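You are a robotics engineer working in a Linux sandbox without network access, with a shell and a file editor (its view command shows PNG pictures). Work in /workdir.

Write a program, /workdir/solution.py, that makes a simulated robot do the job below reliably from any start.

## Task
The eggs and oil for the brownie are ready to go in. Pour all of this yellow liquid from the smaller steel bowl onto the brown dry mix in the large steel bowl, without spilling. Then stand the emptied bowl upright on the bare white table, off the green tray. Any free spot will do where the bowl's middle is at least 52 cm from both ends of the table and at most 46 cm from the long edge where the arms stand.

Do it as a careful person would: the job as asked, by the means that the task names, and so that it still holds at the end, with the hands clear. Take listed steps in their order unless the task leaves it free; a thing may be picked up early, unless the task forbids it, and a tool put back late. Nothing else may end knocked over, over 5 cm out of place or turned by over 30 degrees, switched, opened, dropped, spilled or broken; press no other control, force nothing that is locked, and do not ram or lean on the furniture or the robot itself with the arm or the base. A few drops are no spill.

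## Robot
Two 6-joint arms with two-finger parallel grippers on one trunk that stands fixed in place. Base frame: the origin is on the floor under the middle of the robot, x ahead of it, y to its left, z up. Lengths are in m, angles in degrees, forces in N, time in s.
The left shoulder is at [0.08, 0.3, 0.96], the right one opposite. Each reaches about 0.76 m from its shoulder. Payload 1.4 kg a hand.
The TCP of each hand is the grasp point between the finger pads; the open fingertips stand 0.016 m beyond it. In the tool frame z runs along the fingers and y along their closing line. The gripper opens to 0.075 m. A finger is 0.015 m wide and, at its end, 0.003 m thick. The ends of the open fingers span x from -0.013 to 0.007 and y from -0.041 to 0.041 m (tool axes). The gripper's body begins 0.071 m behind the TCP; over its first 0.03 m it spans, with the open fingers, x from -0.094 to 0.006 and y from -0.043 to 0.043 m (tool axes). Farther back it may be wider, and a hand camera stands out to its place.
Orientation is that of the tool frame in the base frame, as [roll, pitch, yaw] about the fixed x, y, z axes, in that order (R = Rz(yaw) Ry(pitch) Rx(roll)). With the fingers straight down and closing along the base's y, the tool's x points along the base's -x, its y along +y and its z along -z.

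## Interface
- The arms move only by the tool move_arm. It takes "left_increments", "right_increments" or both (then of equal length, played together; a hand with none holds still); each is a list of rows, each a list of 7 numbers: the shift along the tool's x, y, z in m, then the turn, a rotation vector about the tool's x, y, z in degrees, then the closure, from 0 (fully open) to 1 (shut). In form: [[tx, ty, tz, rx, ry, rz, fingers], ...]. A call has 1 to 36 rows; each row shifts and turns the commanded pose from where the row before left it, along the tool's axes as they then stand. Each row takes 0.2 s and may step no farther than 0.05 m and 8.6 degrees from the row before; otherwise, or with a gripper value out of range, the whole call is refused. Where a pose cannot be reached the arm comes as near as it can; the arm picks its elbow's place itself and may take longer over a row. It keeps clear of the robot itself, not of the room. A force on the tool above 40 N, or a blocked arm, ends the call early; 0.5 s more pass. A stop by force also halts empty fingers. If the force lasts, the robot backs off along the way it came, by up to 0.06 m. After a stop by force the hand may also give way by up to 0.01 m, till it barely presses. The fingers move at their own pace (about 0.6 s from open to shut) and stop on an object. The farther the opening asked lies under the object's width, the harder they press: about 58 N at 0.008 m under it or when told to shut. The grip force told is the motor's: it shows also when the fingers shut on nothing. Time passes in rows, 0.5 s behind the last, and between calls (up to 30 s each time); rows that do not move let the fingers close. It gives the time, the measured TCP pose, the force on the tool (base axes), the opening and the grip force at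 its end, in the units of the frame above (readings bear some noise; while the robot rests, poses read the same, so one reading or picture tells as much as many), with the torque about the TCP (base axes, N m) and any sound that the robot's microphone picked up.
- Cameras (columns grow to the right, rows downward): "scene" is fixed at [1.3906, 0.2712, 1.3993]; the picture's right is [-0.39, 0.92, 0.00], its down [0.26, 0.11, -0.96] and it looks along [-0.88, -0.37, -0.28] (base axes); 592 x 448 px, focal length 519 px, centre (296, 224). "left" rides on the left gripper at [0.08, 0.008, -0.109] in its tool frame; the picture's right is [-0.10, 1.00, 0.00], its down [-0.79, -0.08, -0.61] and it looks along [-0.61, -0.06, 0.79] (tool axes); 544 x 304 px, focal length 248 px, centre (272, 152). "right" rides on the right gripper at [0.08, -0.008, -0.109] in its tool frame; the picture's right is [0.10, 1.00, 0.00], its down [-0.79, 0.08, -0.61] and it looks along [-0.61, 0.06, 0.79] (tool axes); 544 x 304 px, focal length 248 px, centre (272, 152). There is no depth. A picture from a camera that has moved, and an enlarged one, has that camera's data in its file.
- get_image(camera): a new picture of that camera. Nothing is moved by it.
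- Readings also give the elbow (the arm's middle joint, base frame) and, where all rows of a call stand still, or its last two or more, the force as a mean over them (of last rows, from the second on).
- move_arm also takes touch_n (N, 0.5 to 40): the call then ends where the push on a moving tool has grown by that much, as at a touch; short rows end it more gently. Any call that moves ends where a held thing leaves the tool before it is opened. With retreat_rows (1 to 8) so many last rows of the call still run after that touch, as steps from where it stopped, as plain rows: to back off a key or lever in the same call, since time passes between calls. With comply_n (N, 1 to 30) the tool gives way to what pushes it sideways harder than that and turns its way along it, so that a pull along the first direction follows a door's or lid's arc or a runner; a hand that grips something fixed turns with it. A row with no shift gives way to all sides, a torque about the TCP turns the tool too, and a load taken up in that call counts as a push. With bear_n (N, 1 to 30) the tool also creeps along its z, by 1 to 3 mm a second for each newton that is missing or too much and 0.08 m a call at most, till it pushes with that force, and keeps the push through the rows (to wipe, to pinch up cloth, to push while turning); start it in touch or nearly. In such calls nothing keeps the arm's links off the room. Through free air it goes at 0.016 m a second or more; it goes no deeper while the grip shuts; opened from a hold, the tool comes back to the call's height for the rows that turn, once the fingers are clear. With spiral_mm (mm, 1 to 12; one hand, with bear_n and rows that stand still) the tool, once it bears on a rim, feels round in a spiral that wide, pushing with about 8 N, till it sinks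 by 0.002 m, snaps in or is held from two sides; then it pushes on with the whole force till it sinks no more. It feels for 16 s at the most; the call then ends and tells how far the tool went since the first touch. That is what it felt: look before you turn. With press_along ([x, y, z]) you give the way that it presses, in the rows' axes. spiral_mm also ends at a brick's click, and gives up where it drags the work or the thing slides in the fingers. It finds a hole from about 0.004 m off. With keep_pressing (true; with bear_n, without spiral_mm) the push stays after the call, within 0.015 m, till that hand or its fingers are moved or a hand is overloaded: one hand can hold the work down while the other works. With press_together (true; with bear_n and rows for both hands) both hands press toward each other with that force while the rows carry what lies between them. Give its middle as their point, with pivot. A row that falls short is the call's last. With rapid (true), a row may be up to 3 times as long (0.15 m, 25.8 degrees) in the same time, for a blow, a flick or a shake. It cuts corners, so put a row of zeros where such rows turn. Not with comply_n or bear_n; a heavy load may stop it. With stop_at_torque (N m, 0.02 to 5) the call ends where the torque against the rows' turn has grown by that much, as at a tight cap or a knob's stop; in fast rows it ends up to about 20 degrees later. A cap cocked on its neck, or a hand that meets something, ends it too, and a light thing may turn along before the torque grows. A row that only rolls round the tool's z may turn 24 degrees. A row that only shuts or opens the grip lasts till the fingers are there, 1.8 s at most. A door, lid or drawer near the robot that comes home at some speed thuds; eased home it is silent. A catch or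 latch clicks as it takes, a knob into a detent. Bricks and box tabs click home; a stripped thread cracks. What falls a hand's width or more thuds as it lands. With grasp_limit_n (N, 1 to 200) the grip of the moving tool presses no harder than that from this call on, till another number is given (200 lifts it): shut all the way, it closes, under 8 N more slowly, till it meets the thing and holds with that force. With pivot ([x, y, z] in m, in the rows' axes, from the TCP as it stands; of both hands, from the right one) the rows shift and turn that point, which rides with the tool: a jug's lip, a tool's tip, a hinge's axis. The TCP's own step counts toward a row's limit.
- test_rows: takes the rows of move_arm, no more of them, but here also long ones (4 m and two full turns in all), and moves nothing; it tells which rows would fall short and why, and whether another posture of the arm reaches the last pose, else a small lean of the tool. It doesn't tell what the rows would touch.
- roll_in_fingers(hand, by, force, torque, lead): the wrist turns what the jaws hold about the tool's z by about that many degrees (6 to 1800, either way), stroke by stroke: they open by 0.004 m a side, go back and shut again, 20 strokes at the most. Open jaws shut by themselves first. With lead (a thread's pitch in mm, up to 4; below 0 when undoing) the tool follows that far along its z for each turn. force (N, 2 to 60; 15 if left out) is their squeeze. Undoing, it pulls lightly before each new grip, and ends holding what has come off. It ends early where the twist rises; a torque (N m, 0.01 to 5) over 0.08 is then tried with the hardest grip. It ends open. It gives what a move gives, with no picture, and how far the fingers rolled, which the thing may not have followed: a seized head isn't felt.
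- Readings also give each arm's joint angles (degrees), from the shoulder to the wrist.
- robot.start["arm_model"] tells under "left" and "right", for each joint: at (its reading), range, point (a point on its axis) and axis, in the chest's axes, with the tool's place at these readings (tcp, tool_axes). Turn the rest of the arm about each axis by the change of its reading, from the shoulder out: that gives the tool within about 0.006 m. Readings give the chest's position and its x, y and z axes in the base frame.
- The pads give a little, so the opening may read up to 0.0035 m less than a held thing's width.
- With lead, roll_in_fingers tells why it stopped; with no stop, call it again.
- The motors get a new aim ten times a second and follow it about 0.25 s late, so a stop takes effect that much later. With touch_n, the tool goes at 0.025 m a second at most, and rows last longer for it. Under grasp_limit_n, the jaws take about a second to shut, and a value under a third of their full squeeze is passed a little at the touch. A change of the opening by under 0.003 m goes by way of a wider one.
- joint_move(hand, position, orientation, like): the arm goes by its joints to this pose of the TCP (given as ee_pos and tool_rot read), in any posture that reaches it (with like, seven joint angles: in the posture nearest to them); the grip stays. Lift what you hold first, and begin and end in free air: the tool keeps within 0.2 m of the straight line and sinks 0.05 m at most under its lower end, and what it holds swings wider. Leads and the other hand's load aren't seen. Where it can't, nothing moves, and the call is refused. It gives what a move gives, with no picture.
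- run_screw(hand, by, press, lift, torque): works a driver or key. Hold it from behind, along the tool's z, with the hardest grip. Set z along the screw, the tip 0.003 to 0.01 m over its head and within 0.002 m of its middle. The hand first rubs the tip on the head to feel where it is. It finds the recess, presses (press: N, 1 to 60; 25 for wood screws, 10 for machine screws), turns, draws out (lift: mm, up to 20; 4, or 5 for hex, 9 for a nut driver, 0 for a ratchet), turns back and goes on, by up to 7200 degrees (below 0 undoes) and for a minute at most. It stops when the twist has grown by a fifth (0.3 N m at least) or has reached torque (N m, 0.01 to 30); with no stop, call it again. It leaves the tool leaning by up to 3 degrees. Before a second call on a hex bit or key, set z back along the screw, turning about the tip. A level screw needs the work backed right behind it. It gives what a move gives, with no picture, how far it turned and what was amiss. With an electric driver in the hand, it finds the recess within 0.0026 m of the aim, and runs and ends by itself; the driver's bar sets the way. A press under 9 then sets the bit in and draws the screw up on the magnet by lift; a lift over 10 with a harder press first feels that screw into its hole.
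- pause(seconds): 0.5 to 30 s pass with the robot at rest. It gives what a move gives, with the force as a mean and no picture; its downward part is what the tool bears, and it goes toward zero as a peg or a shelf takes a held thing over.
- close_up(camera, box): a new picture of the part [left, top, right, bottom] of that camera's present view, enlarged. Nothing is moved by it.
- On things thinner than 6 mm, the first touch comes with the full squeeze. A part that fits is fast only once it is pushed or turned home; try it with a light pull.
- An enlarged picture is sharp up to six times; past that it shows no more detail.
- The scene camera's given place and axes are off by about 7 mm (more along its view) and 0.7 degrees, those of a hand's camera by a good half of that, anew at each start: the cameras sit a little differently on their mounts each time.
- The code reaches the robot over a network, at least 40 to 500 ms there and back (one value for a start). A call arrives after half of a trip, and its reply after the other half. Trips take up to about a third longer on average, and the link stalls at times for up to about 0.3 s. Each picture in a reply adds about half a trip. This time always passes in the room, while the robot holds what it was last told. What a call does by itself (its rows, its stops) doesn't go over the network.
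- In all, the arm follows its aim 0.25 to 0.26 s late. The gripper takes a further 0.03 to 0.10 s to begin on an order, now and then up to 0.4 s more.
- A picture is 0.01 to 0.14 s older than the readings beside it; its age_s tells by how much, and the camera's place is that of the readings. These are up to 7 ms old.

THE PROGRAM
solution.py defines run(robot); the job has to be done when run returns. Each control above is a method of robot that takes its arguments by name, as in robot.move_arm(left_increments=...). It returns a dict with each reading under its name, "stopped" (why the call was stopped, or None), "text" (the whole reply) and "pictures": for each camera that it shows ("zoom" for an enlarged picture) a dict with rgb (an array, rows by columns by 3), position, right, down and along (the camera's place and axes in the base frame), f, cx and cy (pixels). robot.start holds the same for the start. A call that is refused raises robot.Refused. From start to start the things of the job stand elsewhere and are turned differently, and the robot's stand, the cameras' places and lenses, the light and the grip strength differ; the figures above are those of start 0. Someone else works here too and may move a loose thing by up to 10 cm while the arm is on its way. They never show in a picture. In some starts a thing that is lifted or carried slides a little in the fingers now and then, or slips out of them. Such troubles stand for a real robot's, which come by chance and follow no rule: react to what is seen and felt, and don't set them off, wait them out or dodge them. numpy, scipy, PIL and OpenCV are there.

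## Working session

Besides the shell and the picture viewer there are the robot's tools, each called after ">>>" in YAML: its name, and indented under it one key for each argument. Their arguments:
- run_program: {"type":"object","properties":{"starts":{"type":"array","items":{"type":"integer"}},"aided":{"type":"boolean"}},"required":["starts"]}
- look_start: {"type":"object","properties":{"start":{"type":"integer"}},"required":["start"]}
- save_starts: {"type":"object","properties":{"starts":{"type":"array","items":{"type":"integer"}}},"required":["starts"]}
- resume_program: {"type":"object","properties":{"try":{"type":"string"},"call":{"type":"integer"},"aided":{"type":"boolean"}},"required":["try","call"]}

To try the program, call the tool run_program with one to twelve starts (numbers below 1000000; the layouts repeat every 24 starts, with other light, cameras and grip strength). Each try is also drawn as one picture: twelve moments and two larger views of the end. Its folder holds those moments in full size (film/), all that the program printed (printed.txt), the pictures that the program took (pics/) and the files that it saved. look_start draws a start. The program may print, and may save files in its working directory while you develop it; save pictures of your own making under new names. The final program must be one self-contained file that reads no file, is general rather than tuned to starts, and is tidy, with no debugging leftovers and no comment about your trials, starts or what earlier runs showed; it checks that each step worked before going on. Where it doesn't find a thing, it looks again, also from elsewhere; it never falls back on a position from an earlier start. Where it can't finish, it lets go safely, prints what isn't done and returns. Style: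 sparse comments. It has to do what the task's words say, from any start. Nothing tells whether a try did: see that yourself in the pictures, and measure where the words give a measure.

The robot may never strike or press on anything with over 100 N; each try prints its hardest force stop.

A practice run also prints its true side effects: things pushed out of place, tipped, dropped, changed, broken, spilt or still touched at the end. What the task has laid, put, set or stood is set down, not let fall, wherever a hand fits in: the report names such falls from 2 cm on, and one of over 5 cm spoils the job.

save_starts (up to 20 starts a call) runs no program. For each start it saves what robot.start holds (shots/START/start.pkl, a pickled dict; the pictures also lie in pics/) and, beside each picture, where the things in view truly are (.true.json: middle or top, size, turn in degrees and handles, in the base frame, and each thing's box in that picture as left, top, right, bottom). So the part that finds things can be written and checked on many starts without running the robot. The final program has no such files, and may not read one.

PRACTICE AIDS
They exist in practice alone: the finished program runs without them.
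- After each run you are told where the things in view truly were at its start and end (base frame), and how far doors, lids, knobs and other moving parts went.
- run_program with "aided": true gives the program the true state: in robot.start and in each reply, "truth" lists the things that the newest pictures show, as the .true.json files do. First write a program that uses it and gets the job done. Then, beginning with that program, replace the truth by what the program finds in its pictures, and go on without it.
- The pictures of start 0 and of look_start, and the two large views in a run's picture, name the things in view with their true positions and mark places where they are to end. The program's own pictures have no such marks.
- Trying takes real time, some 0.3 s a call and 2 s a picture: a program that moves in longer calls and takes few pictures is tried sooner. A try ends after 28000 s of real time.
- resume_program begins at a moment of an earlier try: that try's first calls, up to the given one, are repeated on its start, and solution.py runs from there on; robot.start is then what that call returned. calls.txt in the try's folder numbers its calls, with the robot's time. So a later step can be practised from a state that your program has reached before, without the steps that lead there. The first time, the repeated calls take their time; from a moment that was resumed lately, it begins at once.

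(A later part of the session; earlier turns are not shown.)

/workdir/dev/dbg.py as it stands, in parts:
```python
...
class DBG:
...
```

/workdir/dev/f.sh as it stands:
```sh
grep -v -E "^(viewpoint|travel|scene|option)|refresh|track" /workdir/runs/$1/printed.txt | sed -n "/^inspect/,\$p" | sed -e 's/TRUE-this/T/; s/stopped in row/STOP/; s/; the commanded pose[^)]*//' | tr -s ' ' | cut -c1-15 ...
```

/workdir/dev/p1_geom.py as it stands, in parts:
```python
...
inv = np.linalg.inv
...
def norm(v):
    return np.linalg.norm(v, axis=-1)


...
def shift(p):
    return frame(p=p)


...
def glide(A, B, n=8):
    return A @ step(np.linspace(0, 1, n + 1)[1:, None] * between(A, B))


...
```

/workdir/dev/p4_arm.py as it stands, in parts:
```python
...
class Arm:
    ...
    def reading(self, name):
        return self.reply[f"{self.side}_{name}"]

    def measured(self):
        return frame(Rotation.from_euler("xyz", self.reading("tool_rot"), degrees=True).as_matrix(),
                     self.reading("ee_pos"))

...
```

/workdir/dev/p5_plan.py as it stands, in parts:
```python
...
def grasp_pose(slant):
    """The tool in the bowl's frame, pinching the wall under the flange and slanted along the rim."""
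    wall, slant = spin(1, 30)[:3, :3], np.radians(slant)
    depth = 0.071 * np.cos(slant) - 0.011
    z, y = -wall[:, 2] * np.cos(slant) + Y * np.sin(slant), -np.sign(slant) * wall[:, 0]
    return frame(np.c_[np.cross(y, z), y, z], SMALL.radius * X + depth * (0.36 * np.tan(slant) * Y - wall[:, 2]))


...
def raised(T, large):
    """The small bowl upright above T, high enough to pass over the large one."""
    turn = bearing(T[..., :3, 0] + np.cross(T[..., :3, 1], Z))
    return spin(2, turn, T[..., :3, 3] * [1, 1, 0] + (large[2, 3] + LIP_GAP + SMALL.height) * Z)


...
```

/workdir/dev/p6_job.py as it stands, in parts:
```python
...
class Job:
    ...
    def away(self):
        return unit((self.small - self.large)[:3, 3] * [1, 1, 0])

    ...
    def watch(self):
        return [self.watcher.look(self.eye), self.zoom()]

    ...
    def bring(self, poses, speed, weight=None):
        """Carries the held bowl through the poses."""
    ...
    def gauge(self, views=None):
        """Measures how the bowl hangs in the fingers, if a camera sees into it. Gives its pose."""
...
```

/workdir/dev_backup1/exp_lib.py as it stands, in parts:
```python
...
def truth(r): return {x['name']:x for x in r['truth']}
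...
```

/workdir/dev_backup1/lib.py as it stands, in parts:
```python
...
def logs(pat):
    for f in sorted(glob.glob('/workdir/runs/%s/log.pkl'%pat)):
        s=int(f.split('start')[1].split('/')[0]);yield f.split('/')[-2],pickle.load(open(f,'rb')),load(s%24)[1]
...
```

>>> run_program:
  starts: [80,81,82,83,84,85,86,87,88,89,90,91]
  aided: true

```text
start 80: the program ran to its end; ended at 131 s after 70 calls; force stops 0; side effects: none; picture: runs/017_start80/film.png
truly, at the start (base frame, m): small mixing bowl middle [0.484, -0.161, 0.95], turned 90.0 degrees; large mixing bowl middle [0.524, 0.084, 0.961], turned 90.0 degrees; white table top [0.57, -0.05, 0.9], turned 90.0 degrees; hazelnut dish middle [0.47, 0.445, 0.923], turned 90.0 degrees; cocoa tin middle [0.39, 0.55, 0.963], turned 75.0 degrees; cake tin middle [0.465, -0.585, 0.937], turned 90.0 degrees; fork middle [0.576, 0.143, 0.98], turned -111.0 degrees; silicone spatula middle [0.465, -0.745, 0.906], turned -178.0 degrees; serving tray middle [0.521, -0.028, 0.915], turned 90.0 degrees; cereal bowl middle [0.648, -0.497, 0.931], turned 90.0 degrees; spoon middle [0.515, 0.65, 0.909], turned 98.0 degrees
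truly, at the end (base frame, m): small mixing bowl middle [0.423, -0.363, 0.946], turned 78.0 degrees; large mixing bowl middle [0.524, 0.084, 0.961], turned 90.0 degrees; white table top [0.57, -0.05, 0.9], turned 90.0 degrees; small hanging ring middle [0.359, -0.287, 0.961], turned to 91.7 degrees (shut 8.0, open 100.0); fork middle [0.575, 0.143, 0.98], turned -111.0 degrees; cake tin middle [0.465, -0.585, 0.937], turned 90.0 degrees
truly, parts that move: large hanging ring turns from 8 (shut) to 100 (open) degrees: 33.2 at the start, 33.2 to 33.3 on the way, 33.3 at the end; split ring turns from -70 (shut) to 70 (open) degrees: 0 at the start, 0 to 0 on the way, 0 at the end; small hanging ring turns from 8 (shut) to 100 (open) degrees: 90 at the start, 89.6 to 91.7 on the way, 91.7 at the end

start 81: the program ran to its end; ended at 117 s after 69 calls; force stops 0; side effects: none; picture: runs/017_start81/film.png
truly, at the start (base frame, m): small mixing bowl middle [0.597, -0.211, 0.95], turned 90.0 degrees; large mixing bowl middle [0.637, 0.034, 0.961], turned 90.0 degrees; white table top [0.57, -0.1, 0.9], turned 90.0 degrees; lid middle [0.39, 0.5, 1.02], turned 75.0 degrees; hazelnut dish middle [0.47, 0.395, 0.923], turned 90.0 degrees; cocoa tin middle [0.39, 0.5, 0.963], turned 75.0 degrees; cake tin middle [0.465, -0.635, 0.937], turned 90.0 degrees; lid middle [0.4, 0.62, 1.067], turned 90.0 degrees; sugar jar middle [0.4, 0.62, 0.982], turned 90.0 degrees; silicone spatula middle [0.465, -0.795, 0.906], turned -178.0 degrees; spoon middle [0.515, 0.6, 0.909], turned 98.0 degrees; small hanging ring middle [0.518, -0.149, 0.965], turned to 90.0 degrees (shut 8.0, open 100.0); cereal bowl middle [0.648, -0.547, 0.931], turned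 90.0 degrees; kitchen scale middle [0.685, 0.475, 0.909], turned 90.0 degrees; fork middle [0.689, 0.093, 0.98], turned -111.0 degrees
truly, at the end (base frame, m): small mixing bowl middle [0.409, -0.386, 0.946], turned 88.0 degrees; large mixing bowl middle [0.637, 0.034, 0.961], turned 90.0 degrees; white table top [0.57, -0.1, 0.9], turned 90.0 degrees; small hanging ring middle [0.332, -0.321, 0.961], turned to 90.5 degrees (shut 8.0, open 100.0); lid middle [0.39, 0.5, 1.02], turned 75.0 degrees; cocoa tin middle [0.39, 0.5, 0.963], turned 75.0 degrees; hazelnut dish middle [0.47, 0.395, 0.923], turned 90.0 degrees; lid middle [0.4, 0.62, 1.067], turned 90.0 degrees
truly, parts that move: small hanging ring turns from 8 (shut) to 100 (open) degrees: 90 at the start, 89.4 to 90.5 on the way, 90.5 at the end; large hanging ring turns from 8 (shut) to 100 (open) degrees: 33.2 at the start, 33.2 to 33.4 on the way, 33.4 at the end; split ring turns from -70 (shut) to 70 (open) degrees: 0 at the start, 0 to 0 on the way, 0 at the end

start 82: the program ran to its end; ended at 129 s after 80 calls; force stops 0; side effects: none; picture: runs/017_start82/film.png
truly, at the start (base frame, m): small mixing bowl middle [0.387, -0.161, 0.95], turned 90.0 degrees; large mixing bowl middle [0.427, 0.084, 0.961], turned 90.0 degrees; white table top [0.57, -0.05, 0.9], turned 90.0 degrees; fork middle [0.479, 0.143, 0.98], turned -111.0 degrees; hazelnut dish middle [0.47, 0.445, 0.923], turned 90.0 degrees; lid middle [0.39, 0.55, 1.02], turned 75.0 degrees; cocoa tin middle [0.39, 0.55, 0.963], turned 75.0 degrees; cake tin middle [0.465, -0.585, 0.937], turned 90.0 degrees; silicone spatula middle [0.465, -0.745, 0.906], turned -178.0 degrees; serving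 tray middle [0.424, -0.028, 0.915], turned 90.0 degrees; lid middle [0.4, 0.67, 1.067], turned 90.0 degrees; sugar jar middle [0.4, 0.67, 0.982], turned 90.0 degrees; large hanging ring middle [0.537, -0.017, 0.992], turned to 33.2 degrees (shut 8.0, open 100.0); cereal bowl middle [0.648, -0.497, 0.931], turned 90.0 degrees; spoon middle [0.515, 0.65, 0.909], turned 98.0 degrees
truly, at the end (base frame, m): small mixing bowl middle [0.71, -0.325, 0.946], turned 51.0 degrees; large mixing bowl middle [0.427, 0.084, 0.961], turned 90.0 degrees; white table top [0.57, -0.05, 0.9], turned 90.0 degrees; serving tray middle [0.424, -0.028, 0.915], turned 90.0 degrees; cake tin middle [0.465, -0.585, 0.937], turned 90.0 degrees
truly, parts that move: large hanging ring turns from 8 (shut) to 100 (open) degrees: 33.2 at the start, 33.2 to 33.9 on the way, 33.9 at the end; split ring turns from -70 (shut) to 70 (open) degrees: 0 at the start, 0 to 0 on the way, 0 at the end; small hanging ring turns from 8 (shut) to 100 (open) degrees: 90 at the start, 88.2 to 91.8 on the way, 89.8 at the end

start 83: the program ran to its end; ended at 447 s after 234 calls; force stops 0; side effects: none; picture: runs/017_start83/film.png
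truly, at the start (base frame, m): small mixing bowl middle [0.582, -0.3, 0.95], turned 90.0 degrees; large mixing bowl middle [0.622, -0.055, 0.961], turned 90.0 degrees; hazelnut dish middle [0.52, 0.445, 0.923], turned 90.0 degrees; cocoa tin middle [0.44, 0.55, 0.963], turned 75.0 degrees; lid middle [0.44, 0.55, 1.02], turned 75.0 degrees; serving tray middle [0.619, -0.167, 0.915], turned 90.0 degrees; cake tin middle [0.515, -0.585, 0.937], turned 90.0 degrees; cereal bowl middle [0.698, -0.497, 0.931], turned 90.0 degrees
truly, at the end (base frame, m): small mixing bowl middle [0.457, 0.181, 0.946], turned 109.0 degrees; large mixing bowl middle [0.623, -0.055, 0.961], turned 90.0 degrees
truly, parts that move: small hanging ring turns from 8 (shut) to 100 (open) degrees: 90 at the start, 90 to 94.9 on the way, 92.5 at the end; large hanging ring turns from 8 (shut) to 100 (open) degrees: 33.2 at the start, 33.2 to 35.4 on the way, 35.4 at the end; split ring turns from -70 (shut) to 70 (open) degrees: 0 at the start, 0 to 0 on the way, 0 at the end

start 84: the program ran to its end; ended at 217 s after 141 calls; force stops 0; side effects: none; picture: runs/017_start84/film.png
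truly, at the start (base frame, m): small mixing bowl middle [0.508, -0.211, 0.95], turned 90.0 degrees; large mixing bowl middle [0.548, 0.034, 0.961], turned 90.0 degrees; white table top [0.62, -0.1, 0.9], turned 90.0 degrees; hazelnut dish middle [0.52, 0.395, 0.923], turned 90.0 degrees; cocoa tin middle [0.44, 0.5, 0.963], turned 75.0 degrees; serving tray middle [0.545, -0.078, 0.915], turned 90.0 degrees; fork middle [0.6, 0.093, 0.98], turned -111.0 degrees; cake tin middle [0.515, -0.635, 0.937], turned 90.0 degrees; large hanging ring middle [0.658, -0.067, 0.992], turned to 33.2 degrees (shut 8.0, open 100.0); split ring middle [0.672, -0.071, 0.973], turned to 0.0 degrees (shut -70.0, open 70.0)
truly, at the end (base frame, m): small mixing bowl middle [0.551, -0.426, 0.946], turned 69.0 degrees; large mixing bowl middle [0.548, 0.034, 0.961], turned 90.0 degrees; white table top [0.62, -0.1, 0.9], turned 90.0 degrees; small hanging ring middle [0.499, -0.34, 0.961], turned to 89.6 degrees (shut 8.0, open 100.0); fork middle [0.599, 0.093, 0.98], turned -110.0 degrees
truly, parts that move: large hanging ring turns from 8 (shut) to 100 (open) degrees: 33.2 at the start, 33.2 to 33.8 on the way, 33.8 at the end; split ring turns from -70 (shut) to 70 (open) degrees: 0 at the start, 0 to 0 on the way, 0 at the end; small hanging ring turns from 8 (shut) to 100 (open) degrees: 90 at the start, 87.9 to 90.8 on the way, 89.6 at the end

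start 85: the program ran to its end; ended at 123 s after 70 calls; force stops 0; side effects: none; picture: runs/017_start85/film.png
truly, at the start (base frame, m): small mixing bowl middle [0.49, -0.161, 0.95], turned 90.0 degrees; large mixing bowl middle [0.53, 0.084, 0.961], turned 90.0 degrees; white table top [0.62, -0.05, 0.9], turned 90.0 degrees; hazelnut dish middle [0.52, 0.445, 0.923], turned 90.0 degrees; serving tray middle [0.527, -0.028, 0.915], turned 90.0 degrees; fork middle [0.582, 0.143, 0.98], turned -111.0 degrees; cake tin middle [0.515, -0.585, 0.937], turned 90.0 degrees; large hanging ring middle [0.64, -0.017, 0.992], turned to 33.2 degrees (shut 8.0, open 100.0); split ring middle [0.654, -0.021, 0.973], turned to 0.0 degrees (shut -70.0, open 70.0)
truly, at the end (base frame, m): small mixing bowl middle [0.445, -0.37, 0.946], turned 83.0 degrees; large mixing bowl middle [0.53, 0.084, 0.961], turned 90.0 degrees; white table top [0.62, -0.05, 0.9], turned 90.0 degrees; small hanging ring middle [0.374, -0.298, 0.961], turned to 87.3 degrees (shut 8.0, open 100.0); fork middle [0.582, 0.143, 0.98], turned -111.0 degrees
truly, parts that move: large hanging ring turns from 8 (shut) to 100 (open) degrees: 33.2 at the start, 33.2 to 33.4 on the way, 33.4 at the end; split ring turns from -70 (shut) to 70 (open) degrees: 0 at the start, 0 to 0 on the way, 0 at the end; small hanging ring turns from 8 (shut) to 100 (open) degrees: 86.7 at the start, 86.7 to 87.4 on the way, 87.3 at the end

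start 86: the program ran to its end; ended at 137 s after 67 calls; force stops 0; side effects: none; picture: runs/017_start86/film.png
truly, at the start (base frame, m): small mixing bowl middle [0.598, -0.211, 0.95], turned 90.0 degrees; large mixing bowl middle [0.638, 0.034, 0.961], turned 90.0 degrees; white table top [0.57, -0.1, 0.9], turned 90.0 degrees; lid middle [0.39, 0.5, 1.02], turned 75.0 degrees; hazelnut dish middle [0.47, 0.395, 0.923], turned 90.0 degrees; cocoa tin middle [0.39, 0.5, 0.963], turned 75.0 degrees; cake tin middle [0.465, -0.635, 0.937], turned 90.0 degrees; silicone spatula middle [0.465, -0.795, 0.906], turned -178.0 degrees; spoon middle [0.515, 0.6, 0.909], turned 98.0 degrees; small hanging ring middle [0.519, -0.149, 0.965], turned to 90.0 degrees (shut 8.0, open 100.0); cereal bowl middle [0.648, -0.547, 0.931], turned 90.0 degrees; kitchen scale middle [0.685, 0.475, 0.909], turned 90.0 degrees; fork middle [0.69, 0.093, 0.98], turned -111.0 degrees
truly, at the end (base frame, m): small mixing bowl middle [0.419, -0.394, 0.946], turned 92.0 degrees; large mixing bowl middle [0.638, 0.034, 0.961], turned 90.0 degrees; white table top [0.57, -0.1, 0.9], turned 90.0 degrees; small hanging ring middle [0.337, -0.335, 0.961], turned to 89.8 degrees (shut 8.0, open 100.0); lid middle [0.39, 0.5, 1.02], turned 75.0 degrees; cocoa tin middle [0.39, 0.5, 0.963], turned 75.0 degrees; hazelnut dish middle [0.47, 0.395, 0.923], turned 90.0 degrees
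truly, parts that move: small hanging ring turns from 8 (shut) to 100 (open) degrees: 90 at the start, 89.8 to 91.2 on the way, 89.8 at the end; large hanging ring turns from 8 (shut) to 100 (open) degrees: 33.2 at the start, 33.2 to 33.4 on the way, 33.4 at the end; split ring turns from -70 (shut) to 70 (open) degrees: 0 at the start, 0 to 0 on the way, 0 at the end

start 87: the program ran to its end; ended at 310 s after 179 calls; force stops 0; side effects: egg bowl tipped; egg bowl is still touched; picture: runs/017_start87/film.png
truly, at the start (base frame, m): small mixing bowl middle [0.532, -0.269, 0.95], turned 90.0 degrees; large mixing bowl middle [0.572, -0.024, 0.961], turned 90.0 degrees; hazelnut dish middle [0.47, 0.445, 0.923], turned 90.0 degrees; lid middle [0.39, 0.55, 1.02], turned 75.0 degrees; cocoa tin middle [0.39, 0.55, 0.963], turned 75.0 degrees; cake tin middle [0.465, -0.585, 0.937], turned 90.0 degrees; small hanging ring middle [0.453, -0.207, 0.965], turned to 90.0 degrees (shut 8.0, open 100.0); silicone spatula middle [0.465, -0.745, 0.906], turned -178.0 degrees; lid middle [0.4, 0.67, 1.067], turned 90.0 degrees; sugar jar middle [0.4, 0.67, 0.982], turned 90.0 degrees; fork middle [0.624, 0.035, 0.98], turned -111.0 degrees; cereal bowl middle [0.648, -0.497, 0.931], turned 90.0 degrees; spoon middle [0.515, 0.65, 0.909], turned 98.0 degrees
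truly, at the end (base frame, m): small mixing bowl middle [0.579, -0.315, 0.976], turned 101.0 degrees; large mixing bowl middle [0.572, -0.025, 0.961], turned 90.0 degrees; white table top [0.57, -0.05, 0.9], turned 90.0 degrees; small hanging ring middle [0.497, -0.251, 0.967], turned to 78.4 degrees (shut 8.0, open 100.0); cereal bowl middle [0.648, -0.497, 0.931], turned 90.0 degrees; serving tray middle [0.569, -0.137, 0.915], turned 90.0 degrees; large hanging ring middle [0.682, -0.125, 0.991], turned to 35.8 degrees (shut 8.0, open 100.0); cake tin middle [0.465, -0.585, 0.937], turned 90.0 degrees; fork middle [0.622, 0.033, 0.979], turned -110.0 degrees; oil dish middle [0.75, -0.66, 0.923], turned 90.0 degrees; lid middle [0.39, 0.55, 1.02], turned 75.0 degrees
truly, parts that move: small hanging ring turns from 8 (shut) to 100 (open) degrees: 90 at the start, 78.4 to 92.5 on the way, 78.4 at the end; large hanging ring turns from 8 (shut) to 100 (open) degrees: 33.2 at the start, 33.2 to 35.8 on the way, 35.8 at the end; split ring turns from -70 (shut) to 70 (open) degrees: 0 at the start, 0 to 0 on the way, 0 at the end

start 88: the program ran to its end; ended at 521 s after 312 calls; force stops 0; side effects: none; picture: runs/017_start88/film.png
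truly, at the start (base frame, m): small mixing bowl middle [0.532, -0.214, 0.95], turned 90.0 degrees; large mixing bowl middle [0.572, 0.031, 0.961], turned 90.0 degrees; cake tin middle [0.465, -0.535, 0.937], turned 90.0 degrees; hazelnut dish middle [0.47, 0.495, 0.923], turned 90.0 degrees; lid middle [0.39, 0.6, 1.02], turned 75.0 degrees; cocoa tin middle [0.39, 0.6, 0.963], turned 75.0 degrees; silicone spatula middle [0.465, -0.695, 0.906], turned -178.0 degrees; fork middle [0.624, 0.09, 0.98], turned -111.0 degrees; small hanging ring middle [0.453, -0.152, 0.965], turned to 90.0 degrees (shut 8.0, open 100.0); cereal bowl middle [0.648, -0.447, 0.931], turned 90.0 degrees; whisk middle [0.475, -0.79, 0.927], turned 168.0 degrees
truly, at the end (base frame, m): small mixing bowl middle [0.678, 0.312, 0.946], turned 105.0 degrees; large mixing bowl middle [0.572, 0.031, 0.961], turned 90.0 degrees; lid middle [0.39, 0.6, 1.02], turned 75.0 degrees; hazelnut dish middle [0.47, 0.495, 0.923], turned 90.0 degrees; cocoa tin middle [0.39, 0.6, 0.963], turned 75.0 degrees; small hanging ring middle [0.588, 0.35, 0.961], turned to 99.3 degrees (shut 8.0, open 100.0)
truly, parts that move: small hanging ring turns from 8 (shut) to 100 (open) degrees: 90 at the start, 85 to 100.1 on the way, 99.3 at the end; large hanging ring turns from 8 (shut) to 100 (open) degrees: 33.2 at the start, 33.2 to 33.3 on the way, 33.3 at the end; split ring turns from -70 (shut) to 70 (open) degrees: 0 at the start, 0 to 0 on the way, 0 at the end; kitchen scale tare button slides from 0 (shut) to 2 (open) mm: -0 at the start, -0 to -0 on the way, -0 at the end

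start 89: the program ran to its end; ended at 196 s after 103 calls; force stops 0; side effects: none; picture: runs/017_start89/film.png
truly, at the start (base frame, m): small mixing bowl middle [0.582, -0.031, 0.95], turned 90.0 degrees; large mixing bowl middle [0.622, 0.214, 0.961], turned 90.0 degrees; white table top [0.62, 0.0, 0.9], turned 90.0 degrees; hazelnut dish middle [0.52, 0.495, 0.923], turned 90.0 degrees; cake tin middle [0.515, -0.535, 0.937], turned 90.0 degrees; serving tray middle [0.619, 0.102, 0.915], turned 90.0 degrees; fork middle [0.674, 0.273, 0.98], turned -111.0 degrees; cereal bowl middle [0.698, -0.447, 0.931], turned 90.0 degrees; silicone spatula middle [0.515, -0.695, 0.906], turned -178.0 degrees
truly, at the end (base frame, m): small mixing bowl middle [0.449, -0.226, 0.946], turned 48.0 degrees; large mixing bowl middle [0.633, 0.215, 0.961], turned 102.0 degrees; white table top [0.62, 0.0, 0.9], turned 90.0 degrees; small hanging ring middle [0.431, -0.128, 0.961], turned to 90.4 degrees (shut 8.0, open 100.0); lid middle [0.44, 0.6, 1.02], turned 75.0 degrees; cocoa tin middle [0.44, 0.6, 0.963], turned 75.0 degrees; hazelnut dish middle [0.52, 0.495, 0.923], turned 90.0 degrees
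truly, parts that move: small hanging ring turns from 8 (shut) to 100 (open) degrees: 90 at the start, 89.8 to 90.9 on the way, 90.4 at the end; large hanging ring turns from 8 (shut) to 100 (open) degrees: 33.2 at the start, 33.2 to 33.6 on the way, 33.6 at the end; split ring turns from -70 (shut) to 70 (open) degrees: 0 at the start, 0 to 0 on the way, 0 at the end

start 90: the program ran to its end; ended at 136 s after 70 calls; force stops 0; side effects: none; picture: runs/017_start90/film.png
truly, at the start (base frame, m): small mixing bowl middle [0.603, -0.161, 0.95], turned 90.0 degrees; large mixing bowl middle [0.643, 0.084, 0.961], turned 90.0 degrees; white table top [0.57, -0.05, 0.9], turned 90.0 degrees; hazelnut dish middle [0.47, 0.445, 0.923], turned 90.0 degrees; lid middle [0.39, 0.55, 1.02], turned 75.0 degrees; cocoa tin middle [0.39, 0.55, 0.963], turned 75.0 degrees; cake tin middle [0.465, -0.585, 0.937], turned 90.0 degrees; silicone spatula middle [0.465, -0.745, 0.906], turned -178.0 degrees; fork middle [0.695, 0.143, 0.98], turned -111.0 degrees; cereal bowl middle [0.648, -0.497, 0.931], turned 90.0 degrees; spoon middle [0.515, 0.65, 0.909], turned 98.0 degrees
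truly, at the end (base frame, m): small mixing bowl middle [0.419, -0.352, 0.946], turned 72.0 degrees; large mixing bowl middle [0.643, 0.084, 0.961], turned 90.0 degrees; white table top [0.57, -0.05, 0.9], turned 90.0 degrees; small hanging ring middle [0.363, -0.268, 0.961], turned to 88.1 degrees (shut 8.0, open 100.0); lid middle [0.39, 0.55, 1.02], turned 75.0 degrees; cocoa tin middle [0.39, 0.55, 0.963], turned 75.0 degrees; hazelnut dish middle [0.47, 0.445, 0.923], turned 90.0 degrees; cake tin middle [0.465, -0.585, 0.937], turned 90.0 degrees
truly, parts that move: small hanging ring turns from 8 (shut) to 100 (open) degrees: 90 at the start, 88 to 90.2 on the way, 88.1 at the end; large hanging ring turns from 8 (shut) to 100 (open) degrees: 33.2 at the start, 33.2 to 33.5 on the way, 33.5 at the end; split ring turns from -70 (shut) to 70 (open) degrees: 0 at the start, 0 to 0 on the way, 0 at the end

start 91: the program ran to its end; ended at 150 s after 68 calls; force stops 0; side effects: none; picture: runs/017_start91/film.png
truly, at the start (base frame, m): small mixing bowl middle [0.532, -0.218, 0.95], turned 90.0 degrees; large mixing bowl middle [0.572, 0.027, 0.961], turned 90.0 degrees; white table top [0.57, -0.05, 0.9], turned 90.0 degrees; hazelnut dish middle [0.47, 0.445, 0.923], turned 90.0 degrees; lid middle [0.39, 0.55, 1.02], turned 75.0 degrees; cocoa tin middle [0.39, 0.55, 0.963], turned 75.0 degrees; cake tin middle [0.465, -0.585, 0.937], turned 90.0 degrees; silicone spatula middle [0.465, -0.745, 0.906], turned -178.0 degrees; small hanging ring middle [0.453, -0.156, 0.965], turned to 90.0 degrees (shut 8.0, open 100.0); lid middle [0.4, 0.67, 1.067], turned 90.0 degrees; sugar jar middle [0.4, 0.67, 0.982], turned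 90.0 degrees; fork middle [0.624, 0.086, 0.98], turned -111.0 degrees; cereal bowl middle [0.648, -0.497, 0.931], turned 90.0 degrees; spoon middle [0.515, 0.65, 0.909], turned 98.0 degrees
truly, at the end (base frame, m): small mixing bowl middle [0.385, 0.227, 0.946], turned 113.0 degrees; large mixing bowl middle [0.572, 0.027, 0.961], turned 90.0 degrees; white table top [0.57, -0.05, 0.9], turned 90.0 degrees; cake tin middle [0.465, -0.585, 0.937], turned 90.0 degrees
truly, parts that move: small hanging ring turns from 8 (shut) to 100 (open) degrees: 90 at the start, 88.4 to 90.5 on the way, 88.4 at the end; large hanging ring turns from 8 (shut) to 100 (open) degrees: 33.2 at the start, 33.2 to 33.4 on the way, 33.4 at the end; split ring turns from -70 (shut) to 70 (open) degrees: 0 at the start, 0 to 0 on the way, 0 at the end
```

```bash
cd /workdir/dev; cat > g.sh <<'E'
for d in /workdir/runs/$1; do r=$(basename $d); echo "== $r"; grep -E "hold \[|anew|Not done|FAULT|Trace|^inspect|^placed" $d/printed.txt | sed -E 's/.*hold \[ *[-0-9.]+ +[-0-9.]+ +(-?)0\.0?([0-9]*) *\].*/\1\2/; s/^inspect.*/GRASP/; s/Taking the job up anew: (.{0,36}).*/<\1>/; s/FAULT.*hand\): (.{0,20}).*/FAULT(\1)/' | paste -s -d' '; done
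E
bash g.sh '017*'
```

```text
== 017_start80
GRASP -37 -34 -37 -37 -37 -39 placed [ 0.414 -0.352  0.99 ] 0.017
== 017_start81
GRASP -29 -28 -32 -32 -28 -29 placed [ 0.414 -0.376  0.99 ] 0.038
== 017_start82
GRASP -3 -3 -3 -3 -3 -3 -3 -01 placed [ 0.71  -0.328  0.99 ] 0.032
== 017_start83
GRASP -23 <the bowl has slid in the fingers.> -23 -23 GRASP -26 -23 <the bowl has slid in the fingers.> -23 -24 -24 GRASP -24 <the bowl has slid in the fingers.> -24 -24 GRASP -25 -24 -22 -2 -19 -24 placed [0.462 0.188 0.99 ] 0.038
== 017_start84
GRASP -28 -28 -25 <the bowl has slid in the fingers.> -25 -26 -24 -25 GRASP -31 -31 -29 -3 -28 -3 placed [ 0.558 -0.424  0.99 ] 0.02
== 017_start85
GRASP -32 -27 -26 -27 -27 -29 placed [ 0.45  -0.364  0.99 ] 0.021
== 017_start86
GRASP -31 -33 -31 -31 -32 -33 placed [ 0.426 -0.388  0.99 ] 0.038
== 017_start87
GRASP -36 FAULT(the held thing left ) <the bowl slipped out of the fingers.> GRASP -17 <the bowl has slid in the fingers.> -17 -18 GRASP -34 <the rim has slid to the fingertips.> -34 -34 FAULT(the arm was blocked;) <the arm stopped early (stopped in ro> -34 -34 FAULT(the arm was blocked;) <the arm stopped early (stopped in ro> -34 FAULT(the arm was blocked;) <the arm stopped early (stopped in ro> -34 FAULT(the arm was blocked;) <the arm stopped early (stopped in ro> -34 FAULT(the arm was blocked;) <the arm stopped early (stopped in ro> -34 FAULT(the arm was blocked;) -34 -34 FAULT(the arm was blocked;) Not done: the liquid isn't poured, because the arm stopped early (stopped in row 10 (right hand): the arm was blocked; the commanded pose is now the measured one).
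== 017_start88
GRASP -37 -36 -35 -32 -3 -33 FAULT out of reach True <the arm stopped early (out of reach)> GRASP -22 <the bowl has slid in the fingers.> -22 -24 GRASP -2 <the bowl has slid in the fingers.> -21 -22 GRASP -22 <the bowl has slid in the fingers.> -22 -27 GRASP -22 -23 -19 -2 -2 -22 placed [0.69 0.32 0.99] 0.049
== 017_start89
GRASP <a bowl was moved.> GRASP -16 -2 -27 -19 -2 -2 placed [ 0.45 -0.22  0.99] 0.026
== 017_start90
GRASP -35 -29 -31 -28 -29 -31 placed [ 0.426 -0.352  0.99 ] 0.041
== 017_start91
GRASP -33 -33 -29 -32 -31 -33 placed [0.39  0.236 0.99 ] 0.018
```

```bash
cd /workdir/dev; bash f.sh 017_start87 | head -64 | cut -c1-135
```

```text
inspect [-0.003 0.005 -0.004] [ 0.6 -0.5 -2. ] 0.724 0.261
 23 r 10 t 58.5 (144) e [ 0. -1. -1.] lag [ 0.1 -0.2 0. -0. 0. 0.2] ld 0.0/1 w 0.0509 0 
 26 r 14 t 63.9 (161) e [-0. 0. 1.] lag [ 0. 0.2 -0.1 0.1 -0.1 0.1] ld 0.0/0 w 0.0509 0 
 27 r 3 t 65.2 (165) e [-0. 0. 1.] lag [-0. 0.2 -0.1 0.1 -0. 0. ] ld 0.0/1 w 0.0509 0 
 30 r 6 t 69.0 (199) e [-2. -2. -1.] lag [ 0. 0.2 -0.2 -0.2 0.6 0.6] ld 0.0/3 w 0.0098 54 
 31 r 8 t 71.4 (213) e [-2. -0. -4.] lag [-0.1 -0.1 -0.4 -0.1 0.6 0.3] ld 4.2/41 w 0.0098 54 
 32 r 8 t 73.8 (282) e [ 8. 3. 26.] lag [ 0. 1.5 1.3 1.6 -1.7 -0.8] ld 5.7/21 w 0.0098 54 
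 held T [ 15. 6. -22.] tilt 12/0 room 66.0 60.0
 35 gauge S d [ -2. 27. -30.] 7.1 sc 0.51 [0.62 0.4 ] T [ 16. -22. -20.] tilt 12/3
 hold [ 0.084 0.014 -0.036] [-0.579 0.5 -0.644] yellow 0.984 nan
 36 r 7 t 77.9 (414) e [17. 5. 37.] lag [-0.1 1.5 0.9 5.9 -2.4 -2.2] ld 5.7/6 w 0.0 42 STOP 7 (right hand): the held thing left the too
FAULT STOP 7 (right hand): the held thing left the tool
Taking the job up anew: the bowl slipped out of the fingers.
 38 r 5 t 81.1 (435) e [-0. -0. -0.] lag [ 0. 0. -0. -0. -0. 0.] ld 0.0/0 w 0.0509 0 
 39 r 15 t 84.9 (451) e [-1. 0. -1.] lag [ 0.1 0.1 -0.3 -0. -0.1 -0.2] ld 0.0/1 w 0.0509 0 
 40 r 10 t 88.0 (458) e [ 1. -0. -1.] lag [ 0.3 -0. -0.4 0.4 -0.4 0.3] ld 0.0/1 w 0.0509 0 
 44 leaning S d [ 3. 4. -1.] 1.4 sc 0.91 [0.82 1. ] T [-2. -2. 1.] tilt 0/1
found [ 0.533 -0.263 0.994] [ 0.571 -0.017 1.017] [0.86 0.817 0.998 0.707 0.751 0.812]
table 0.312 1 1.971 middle -0.052 0.43 0.086
watcher 0.794 0.684 [0.75 1. 0.986 0.95 ]
 61 r 30 t 133.3 (595) e [-0. -1. 0.] lag [ 0. 0. 0.1 -0.1 0.3 0.3] ld 0.0/1 w 0.0516 0 
inspect [-0.002 0.003 -0.002] [ 0.3 -0.5 -2.3] 0.692 0.175
 65 r 10 t 138.2 (613) e [ 0. 0. -1.] lag [-0. -0.1 -0.1 0.2 -0.1 0.1] ld 0.0/1 w 0.0516 0 
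 68 r 14 t 143.4 (629) e [-0. -0. 0.] lag [ 0. 0.1 -0.1 0.1 0.1 -0.1] ld 0.0/0 w 0.0516 0 
 69 r 3 t 144.8 (634) e [-0. 0. 0.] lag [-0. 0.1 -0.1 0.1 0.1 -0.1] ld 0.0/0 w 0.0516 0 
 72 r 6 t 148.5 (684) e [-3. -0. -3.] lag [-0.1 -0. -0.2 -0.5 0.3 0.5] ld 0.0/4 w 0.0101 54 
 73 r 9 t 151.1 (695) e [-3. 1. -6.] lag [-0. -0.3 -0.3 -0.5 -0.1 0.3] ld 4.1/46 w 0.0101 54 
 74 r 9 t 153.7 (745) e [2. 2. 7.] lag [-0.1 0.5 0.2 0.5 -0.2 -0.6] ld 5.7/46 w 0.0106 54 
 held T [ 11. 6. -15.] tilt 3/0 room 61.0 54.0
 77 gauge S d [ 12. 6. -24.] 6.1 sc 0.80 [0.75 0.86] T [ 1. -3. 0.] tilt 4/5
 hold [ 0.094 0.015 -0.017] [-0.617 0.553 -0.56 ] yellow 1.0 nan
Taking the job up anew: the bowl has slid in the fingers.
 80 gauge S d [ 0. 0. -0.] 0.2 sc 0.80 [0.75 0.86] T [ 1. -3. 0.] tilt 4/5
 hold [ 0.094 0.015 -0.017] [-0.619 0.554 -0.557] yellow 1.0 nan
 81 r 7 t 158.6 (826) e [-1. 1. -1.] lag [ 0.1 0.1 -0.2 -0.1 -0.6 -0.1] ld 5.7/56 w 0.0106 54 
 held T [-0. 1. 2.] tilt 1/0 room 52.0 51.0
 82 r 9 t 161.1 (836) e [-3. 3. -2.] lag [-0.1 0.3 -0.2 -0.7 -0.6 0.4] ld 2.9/30 w 0.0106 54 
 83 r 9 t 163.7 (848) e [-3. 2. 0.] lag [ 0.1 0.5 -0.1 -0.9 -0.8 0.5] ld 0.0/3 w 0.0106 55 
 held T [-2. 3. 5.] tilt 2/0 room 49.0 49.0
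 86 gauge S d [3. 2. 4.] 1.6 sc 0.85 [0.82 0.88] T [-2. -2. 1.] tilt 2/1
 hold [ 0.098 0.016 -0.018] [-0.616 0.535 -0.578] yellow 0.821 nan
 87 r 5 t 168.0 (876) e [-4. 3. 0.] lag [ 0. 0.6 -0.1 -0.9 -0.8 0.4] ld 0.0/4 w 0.0504 0 
 88 r 15 t 171.8 (887) e [-0. -1. -2.] lag [ 0.1 0.1 -0.5 0.4 0. -0.2] ld 0.0/2 w 0.0504 0 
 89 r 10 t 174.8 (899) e [-1. -1. -0.] lag [ 1.3 0.5 -0.4 0.2 -1.1 0.7] ld 0.0/1 w 0.0504 0 
 93 leaning S d [ 1. 6. -0.] 1.4 sc 0.92 [0.85 1. ] T [-1. -3. 0.] tilt 0/1
found [ 0.532 -0.263 0.994] [ 0.57 -0.017 1.017] [0.902 0.833 0.994 0.728 0.779 0.809]
table 0.312 1 1.866 middle -0.052 0.439 0.087
watcher 0.779 0.754 [0.798 1. 0.986 0.92 ]
 110 r 29 t 220.8 (1034) e [ 0. -2. -0.] lag [ 0.2 0.1 -0.2 0.3 0.1 0.2] ld 0.0/1 w 0.0509 0 
inspect [-0.003 0.003 -0.002] [ 0.2 -0.7 -2.4] 0.707 0.181
 114 r 10 t 226.5 (1051) e [-1. 0. -0.] lag [ 0.1 0.1 -0.1 -0.1 -0.2 -0.1] ld 0.0/0 w 0.0509 0 
 117 r 14 t 231.8 (1067) e [-1. 1. -1.] lag [-0.2 0.2 -0.5 0.4 0.3 -0.2] ld 0.0/1 w 0.0509 0 
 118 r 3 t 233.2 (1070) e [-1. 0. -1.] lag [-0. 0.1 -0.4 0.3 -0.1 -0. ] ld 0.0/2 w 0.0509 0 
 121 r 6 t 237.2 (1102) e [-4. -1. -4.] lag [-0. 0. -0.3 -0.7 0.4 0.4] ld 0.0/6 w 0.0101 54 
 122 r 9 t 239.8 (1112) e [-3. 0. -6.] lag [-0. -0.2 -0.6 -0.2 0.1 0.1] ld 4.1/47 w 0.0101 54 
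 123 r 9 t 242.4 (1123) e [-2. 0. -4.] lag [ 0.1 0. -0.8 0.4 0. -0.3] ld 5.7/58 w 0.0101 54 
 held T [2. 0. 1.] tilt 3/0 room 61.0 55.0
 126 gauge S d [ 5. -0. 4.] 3.7 sc 0.74 [0.68 0.8 ] T [-4. -1. 2.] tilt 3/4
 hold [ 0.089 0.014 -0.034] [-0.598 0.443 -0.668] yellow 0.773 nan
 127 r 8 t 246.3 (1183) e [17. 13. 36.] lag [-0.5 1.6 0.9 5.4 -3.9 -2.9] ld 5.7/12 w 0.0036 54 
 128 r 8 t 248.8 (1254) e [ 6. 6. 12.] lag [ 0. 1. -0.4 2.6 -2.1 -1.6] ld 5.7/32 w 0.0026 54 
 held T [-32. -46. -93.] tilt 58/0 room 42.0 41.0
Taking the job up anew: the rim has slid to the fingertips.
 131 gauge S d [ 34. 9. -30.] 16.0 sc 0.33 [0.24 0.42] T [-63. -70. -82.] tilt 58/15
```

View /workdir/runs/017_start87/film.png

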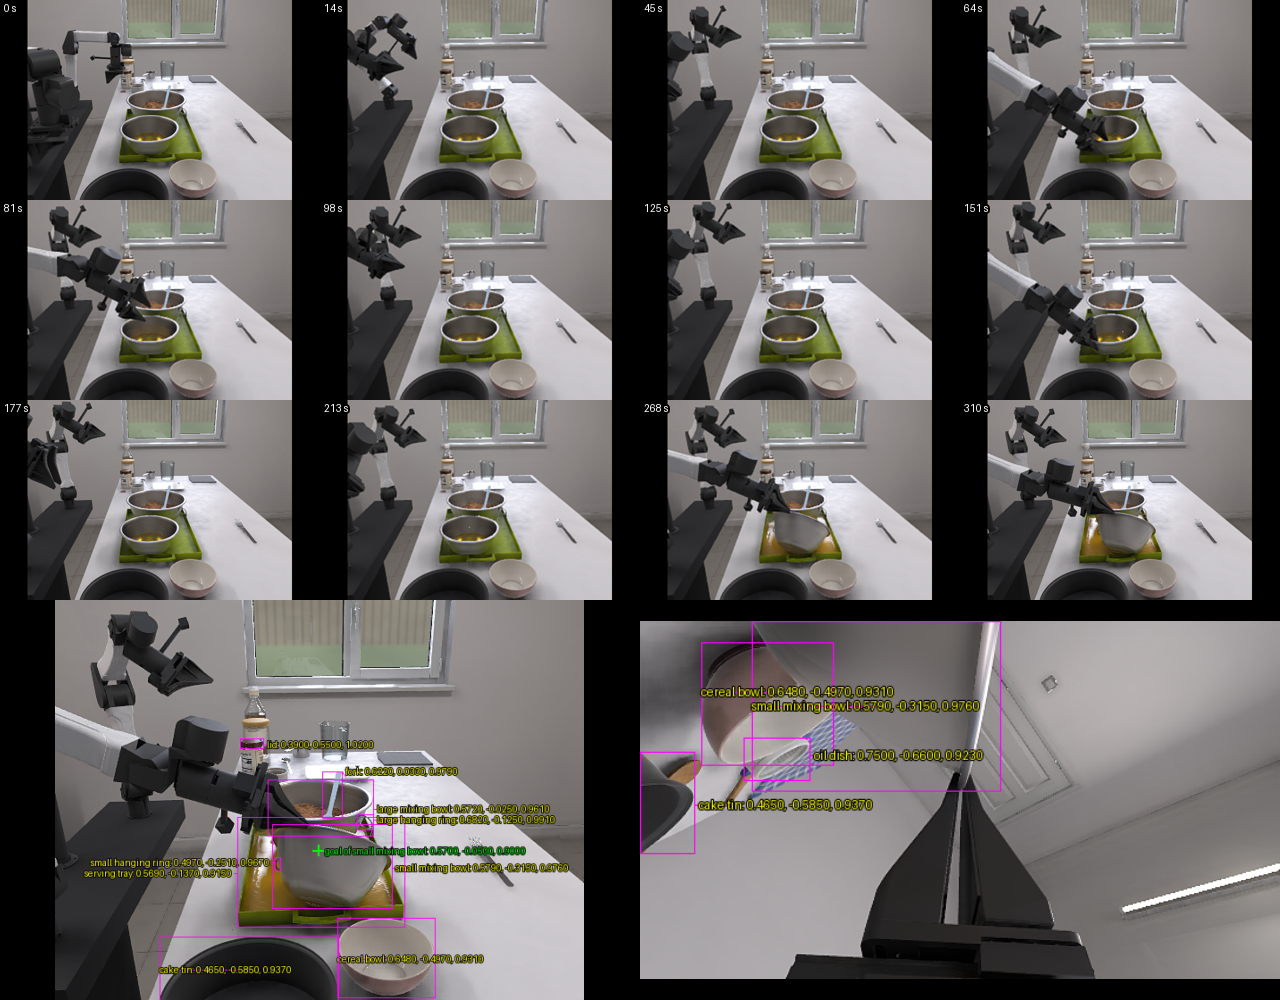

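```bash
cd /workdir/dev; cat mkresume.py; python3 - <<'E'
from lib import *
for pat in ('017_start87',):
  for name,log,T in logs(pat):
    for e in log:
        if e['kind']=='move' and e['n'] in (30,31,32,36,72,73,74,121,122,123,127,128):
            t={x['name']:x for x in e['reply'].get('truth',[])}
            s,l=t.get('small mixing bowl'),t.get('large mixing bowl')
            print('  ',e['n'],e['reply']['clock'],s['centre'],s['tilt'],s['yaw'],l['centre'],l['tilt'],'dist',np.hypot(*(np.array(s['centre'])-l['centre'])[:2]).round(3),e['reply'][e['side']+'_force'],e['meas'][:3,3],[l for l in e['reply']['text'].split('\n') if 'sound' in l])
E
cat ../runs/017_start87/calls.txt | sed -n 30,33p
```

```text
# usage: mkresume.py RUN CALL body.py  -> ../solution.py with the job's state at that call embedded
from lib import *
import base64
name,log,T=next(logs(sys.argv[1]));n=int(sys.argv[2])
st={}
for e in log:
    if e['n']<=n:
        if e['kind']=='move': st[e['side']]={k:e[k] for k in('q','cmd','load','load_at','trim')};st['side']=e['side']
        if e['kind']=='survey': st['scene']=e['scene']['pose'];st['small']=e['small'];st['large']=e['large']
        if e['kind']=='draw' and e['tag']=='inspect': st['insp']=(e['views'][0]['nominal'],e['views'][0]['pose']);st['home']=e['bowls'][0][1]
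        if e['kind']=='draw' and e['tag']=='refresh': st['eye']=e['views'][0]['pose']
S=dict(log[0]['start']);S.pop('truth',0);S['pictures']={k:dict(v,rgb=np.zeros((2,2,3),'u1')) for k,v in S['pictures'].items()};st['start']=S
src=''.join(open(f).read() for f in 'p1_geom.py dbg.py p2_vision.py p3_table.py p4_arm.py p5_plan.py p6_job.py'.split())
src+='''
import base64
ST=pickle.loads(base64.b64decode(%r))
def run(robot):
    robot=DBG.wrap(robot);now=robot.start;robot.start=ST['start'];DBG.log[0]['start']=ST['start']
    job=Job(robot)
    for a in job.arms:
        s=ST[a.side];a.q,a.command,a.load,a.load_at,a.trim=s['q'],s['cmd'],s['load'],s['load_at'],s['trim'];a.closure=1.0;a.reply=now
    job.arm,job.watcher=sorted(job.arms,key=lambda a:a.side!=ST['side'])
    job.scene=View(dict(ST['start']['pictures']['scene'],rgb=np.zeros((448,592,3))),ST['scene']);job.eye=ST['eye'];job.large=ST['large'];job.small=job.home=ST['home']
    v=copy(job.scene);v.nominal,v.pose=ST['insp'];job.arm.calibrate(v)
    DBG.guard(lambda:body(robot,job,job.arm))();DBG.save()
'''%base64.b64encode(pickle.dumps(st))+open(sys.argv[3]).read()
open('../solution.py','w').write(src)
   30 69.0 [0.534, -0.269, 0.951] 2 89.0 [0.572, -0.024, 0.961] 0 dist 0.248 [-2.8, 0.2, -0.6] [ 0.503 -0.347  0.96 ] []
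   31 71.4 [0.533, -0.27, 0.952] 2 89.0 [0.572, -0.024, 0.961] 0 dist 0.249 [-0.4, 0.1, -1.7] [ 0.502 -0.349  0.962] []
   32 73.8 [0.546, -0.277, 0.958] 12 86.0 [0.572, -0.024, 0.961] 0 dist 0.254 [1.0, -1.3, 0.3] [ 0.511 -0.356  1.017] []
   36 77.9 [0.533, -0.271, 0.95] 0 96.0 [0.572, -0.024, 0.961] 0 dist 0.25 [-0.2, 0.1, 0.4] [ 0.519 -0.355  1.09 ] []
   72 148.5 [0.534, -0.269, 0.952] 2 96.0 [0.572, -0.024, 0.961] 0 dist 0.248 [1.0, -0.4, 0.5] [ 0.489 -0.339  0.957] []
   73 151.1 [0.533, -0.271, 0.952] 2 96.0 [0.572, -0.024, 0.961] 0 dist 0.25 [-0.4, 0.0, -6.1] [ 0.489 -0.341  0.958] []
   74 153.7 [0.543, -0.279, 0.965] 3 92.0 [0.572, -0.025, 0.961] 0 dist 0.256 [-0.8, 0.3, -5.0] [ 0.492 -0.351  0.997] []
   121 237.2 [0.534, -0.27, 0.952] 3 95.0 [0.572, -0.025, 0.961] 0 dist 0.248 [-2.8, 0.4, -0.5] [ 0.488 -0.34   0.956] []
   122 239.8 [0.533, -0.272, 0.952] 3 95.0 [0.572, -0.025, 0.961] 0 dist 0.25 [-0.5, 0.0, -3.0] [ 0.488 -0.341  0.958] []
   123 242.4 [0.533, -0.285, 0.981] 3 95.0 [0.572, -0.025, 0.961] 0 dist 0.263 [-3.9, 0.7, -8.5] [ 0.487 -0.353  0.986] []
   127 246.3 [0.531, -0.308, 0.976] 46 104.0 [0.572, -0.025, 0.961] 0 dist 0.286 [0.6, 2.2, -1.9] [ 0.504 -0.344  1.085] []
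   128 248.8 [0.499, -0.332, 1.01] 58 113.0 [0.572, -0.025, 0.961] 0 dist 0.316 [-1.2, 1.4, -5.7] [ 0.492 -0.351  1.128] []
30 69.0 s move_arm
31 71.4 s move_arm
32 73.8 s move_arm
33 74.0 s get_image
```

```bash
cd /workdir/dev; cat > b2.py <<'E'
def body(robot,job,arm):
    job.grasp=job.hold=g=grasp_pose(42)
    DBG.move=lambda *a:None
    def show():
        t=DBG.truth['small mixing bowl'];l=DBG.truth['large mixing bowl'];M=arm.measured()
        print(DBG.n,arm.reply['clock'],t['centre'],t['tilt'],t['yaw'],'in tool',((inv(M)@[*t['centre'],1])[:3]*1000).round(),'L',l['centre'],l['tilt'],'F',arm.reading('force'),arm.reading('moment'),'w',arm.reading('width'),arm.reading('finger_force'),'lag',round(1000*norm((M-arm.command)[:3,3])),arm.reply['stopped'])
    job.watch();show()
    old=arm.send
    def send(poses):
        for p in poses:
            old(p[None]);show()
    arm.send=send
    rise = np.array([[0.008], [0.016], [0.03]])
    poses = shift(rise * Z + np.minimum(0.7 * rise, 0.014) * job.away()) @ job.small
    job.bring(poses, 0.04, 5.7*np.ones(3))
    job.gauge()
    job.bring(glide(job.small, raised(job.small, job.large)), 0.07)
    job.gauge()
E
python3 mkresume.py 017_start87 31 b2.py
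```

```text
(no output)
```

>>> resume_program:
  try: "017_start87"
  call: 31
  aided: true

```text
start 87: the program ran to its end; ended at 80 s after 10 calls; force stops 0; side effects: egg bowl is still touched; picture: runs/018_start87/film.png
truly, at the start (base frame, m): small mixing bowl middle [0.532, -0.269, 0.95], turned 90.0 degrees; large mixing bowl middle [0.572, -0.024, 0.961], turned 90.0 degrees; hazelnut dish middle [0.47, 0.445, 0.923], turned 90.0 degrees; lid middle [0.39, 0.55, 1.02], turned 75.0 degrees; cocoa tin middle [0.39, 0.55, 0.963], turned 75.0 degrees; cake tin middle [0.465, -0.585, 0.937], turned 90.0 degrees; small hanging ring middle [0.453, -0.207, 0.965], turned to 90.0 degrees (shut 8.0, open 100.0); silicone spatula middle [0.465, -0.745, 0.906], turned -178.0 degrees; lid middle [0.4, 0.67, 1.067], turned 90.0 degrees; sugar jar middle [0.4, 0.67, 0.982], turned 90.0 degrees; fork middle [0.624, 0.035, 0.98], turned -111.0 degrees; cereal bowl middle [0.648, -0.497, 0.931], turned 90.0 degrees; spoon middle [0.515, 0.65, 0.909], turned 98.0 degrees
truly, at the end (base frame, m): small mixing bowl middle [0.563, -0.266, 0.961], turned 79.0 degrees; large mixing bowl middle [0.572, -0.024, 0.961], turned 90.0 degrees; white table top [0.57, -0.05, 0.9], turned 90.0 degrees; small hanging ring middle [0.499, -0.186, 0.965], turned to 86.7 degrees (shut 8.0, open 100.0); cereal bowl middle [0.648, -0.497, 0.931], turned 90.0 degrees; serving tray middle [0.569, -0.136, 0.915], turned 90.0 degrees; cake tin middle [0.465, -0.585, 0.937], turned 90.0 degrees; large hanging ring middle [0.683, -0.124, 0.992], turned to 33.5 degrees (shut 8.0, open 100.0); split ring middle [0.696, -0.129, 0.973], turned to 0.0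 degrees (shut -70.0, open 70.0); fork middle [0.623, 0.035, 0.98], turned -110.0 degrees; oil dish middle [0.75, -0.66, 0.923], turned 90.0 degrees; silicone spatula middle [0.465, -0.745, 0.906], turned -178.0 degrees
truly, parts that move: small hanging ring turns from 8 (shut) to 100 (open) degrees: 90 at the start, 86.7 to 90.7 on the way, 86.7 at the end; large hanging ring turns from 8 (shut) to 100 (open) degrees: 33.2 at the start, 33.2 to 33.5 on the way, 33.5 at the end; split ring turns from -70 (shut) to 70 (open) degrees: 0 at the start, 0 to 0 on the way, 0 at the end
```

```bash
cd /workdir/dev; head -14 ../runs/018_start87/printed.txt | tr -s ' ' | cut -c1-200
```

```text
2 71.4 [0.533, -0.27, 0.952] 2 89.0 in tool [45. 66. 29.] L [0.572, -0.024, 0.961] 0 F [0.3, 0.7, -0.5] [-0.36, 0.27, -0.03] w 0.0098 54.7 lag 41 None
3 73.1 [0.532, -0.27, 0.952] 3 89.0 in tool [46. 66. 30.] L [0.572, -0.024, 0.961] 0 F [1.4, 1.8, -4.9] [-0.53, 0.23, 0.03] w 0.0098 53.8 lag 46 None
4 74.1 [0.531, -0.271, 0.953] 3 89.0 in tool [46. 66. 29.] L [0.572, -0.024, 0.961] 0 F [-2.7, 1.4, -8.9] [-0.49, 0.11, -0.05] w 0.0098 53.5 lag 55 None
 !! moved 5 small mixing bowl [0.531, -0.271, 0.953] [0.533, -0.272, 0.957] 89.0 3
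5 75.0 [0.533, -0.272, 0.957] 3 89.0 in tool [46. 67. 30.] L [0.572, -0.024, 0.961] 0 F [-1.2, 1.3, -8.7] [-0.5, 0.17, -0.04] w 0.0098 54.1 lag 60 None
 !! moved 6 small mixing bowl [0.533, -0.272, 0.957] [0.534, -0.277, 0.965] 88.0 3
6 76.0 [0.534, -0.277, 0.965] 3 88.0 in tool [46. 66. 30.] L [0.572, -0.024, 0.961] 0 F [0.5, -0.2, -8.9] [-0.49, 0.12, -0.12] w 0.0098 53.8 lag 58 None
 !! moved 7 small mixing bowl [0.534, -0.277, 0.965] [0.532, -0.276, 0.956] 93.0 9
7 76.9 [0.532, -0.276, 0.956] 9 93.0 in tool [67. 44. 47.] L [0.572, -0.024, 0.961] 0 F [-1.2, -0.7, -5.3] [0.0, -0.03, 0.01] w 0.0216 0.6 lag 41 None
 !! moved 8 small mixing bowl [0.532, -0.276, 0.956] [0.562, -0.266, 0.961] 79.0 16
8 77.9 [0.562, -0.266, 0.961] 16 79.0 in tool [89. 26. 80.] L [0.572, -0.024, 0.961] 0 F [-3.7, 1.7, -3.3] [0.18, -0.08, 0.06] w 0.0065 53.9 lag 7 None
9 78.9 [0.562, -0.266, 0.961] 17 78.0 in tool [89. 25. 80.] L [0.572, -0.024, 0.961] 0 F [-4.7, 1.5, -4.8] [0.1, -0.16, 0.03] w 0.0065 53.8 lag 7 None
10 79.9 [0.563, -0.266, 0.961] 17 79.0 in tool [88. 24. 81.] L [0.572, -0.024, 0.961] 0 F [0.3, -1.2, 2.0] [0.19, 0.04, 0.12] w 0.0065 54.1 lag 6 None
 held TRUE-this [ 34. 9. -19.] tilt 17/0 room 66.0 61.0
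```

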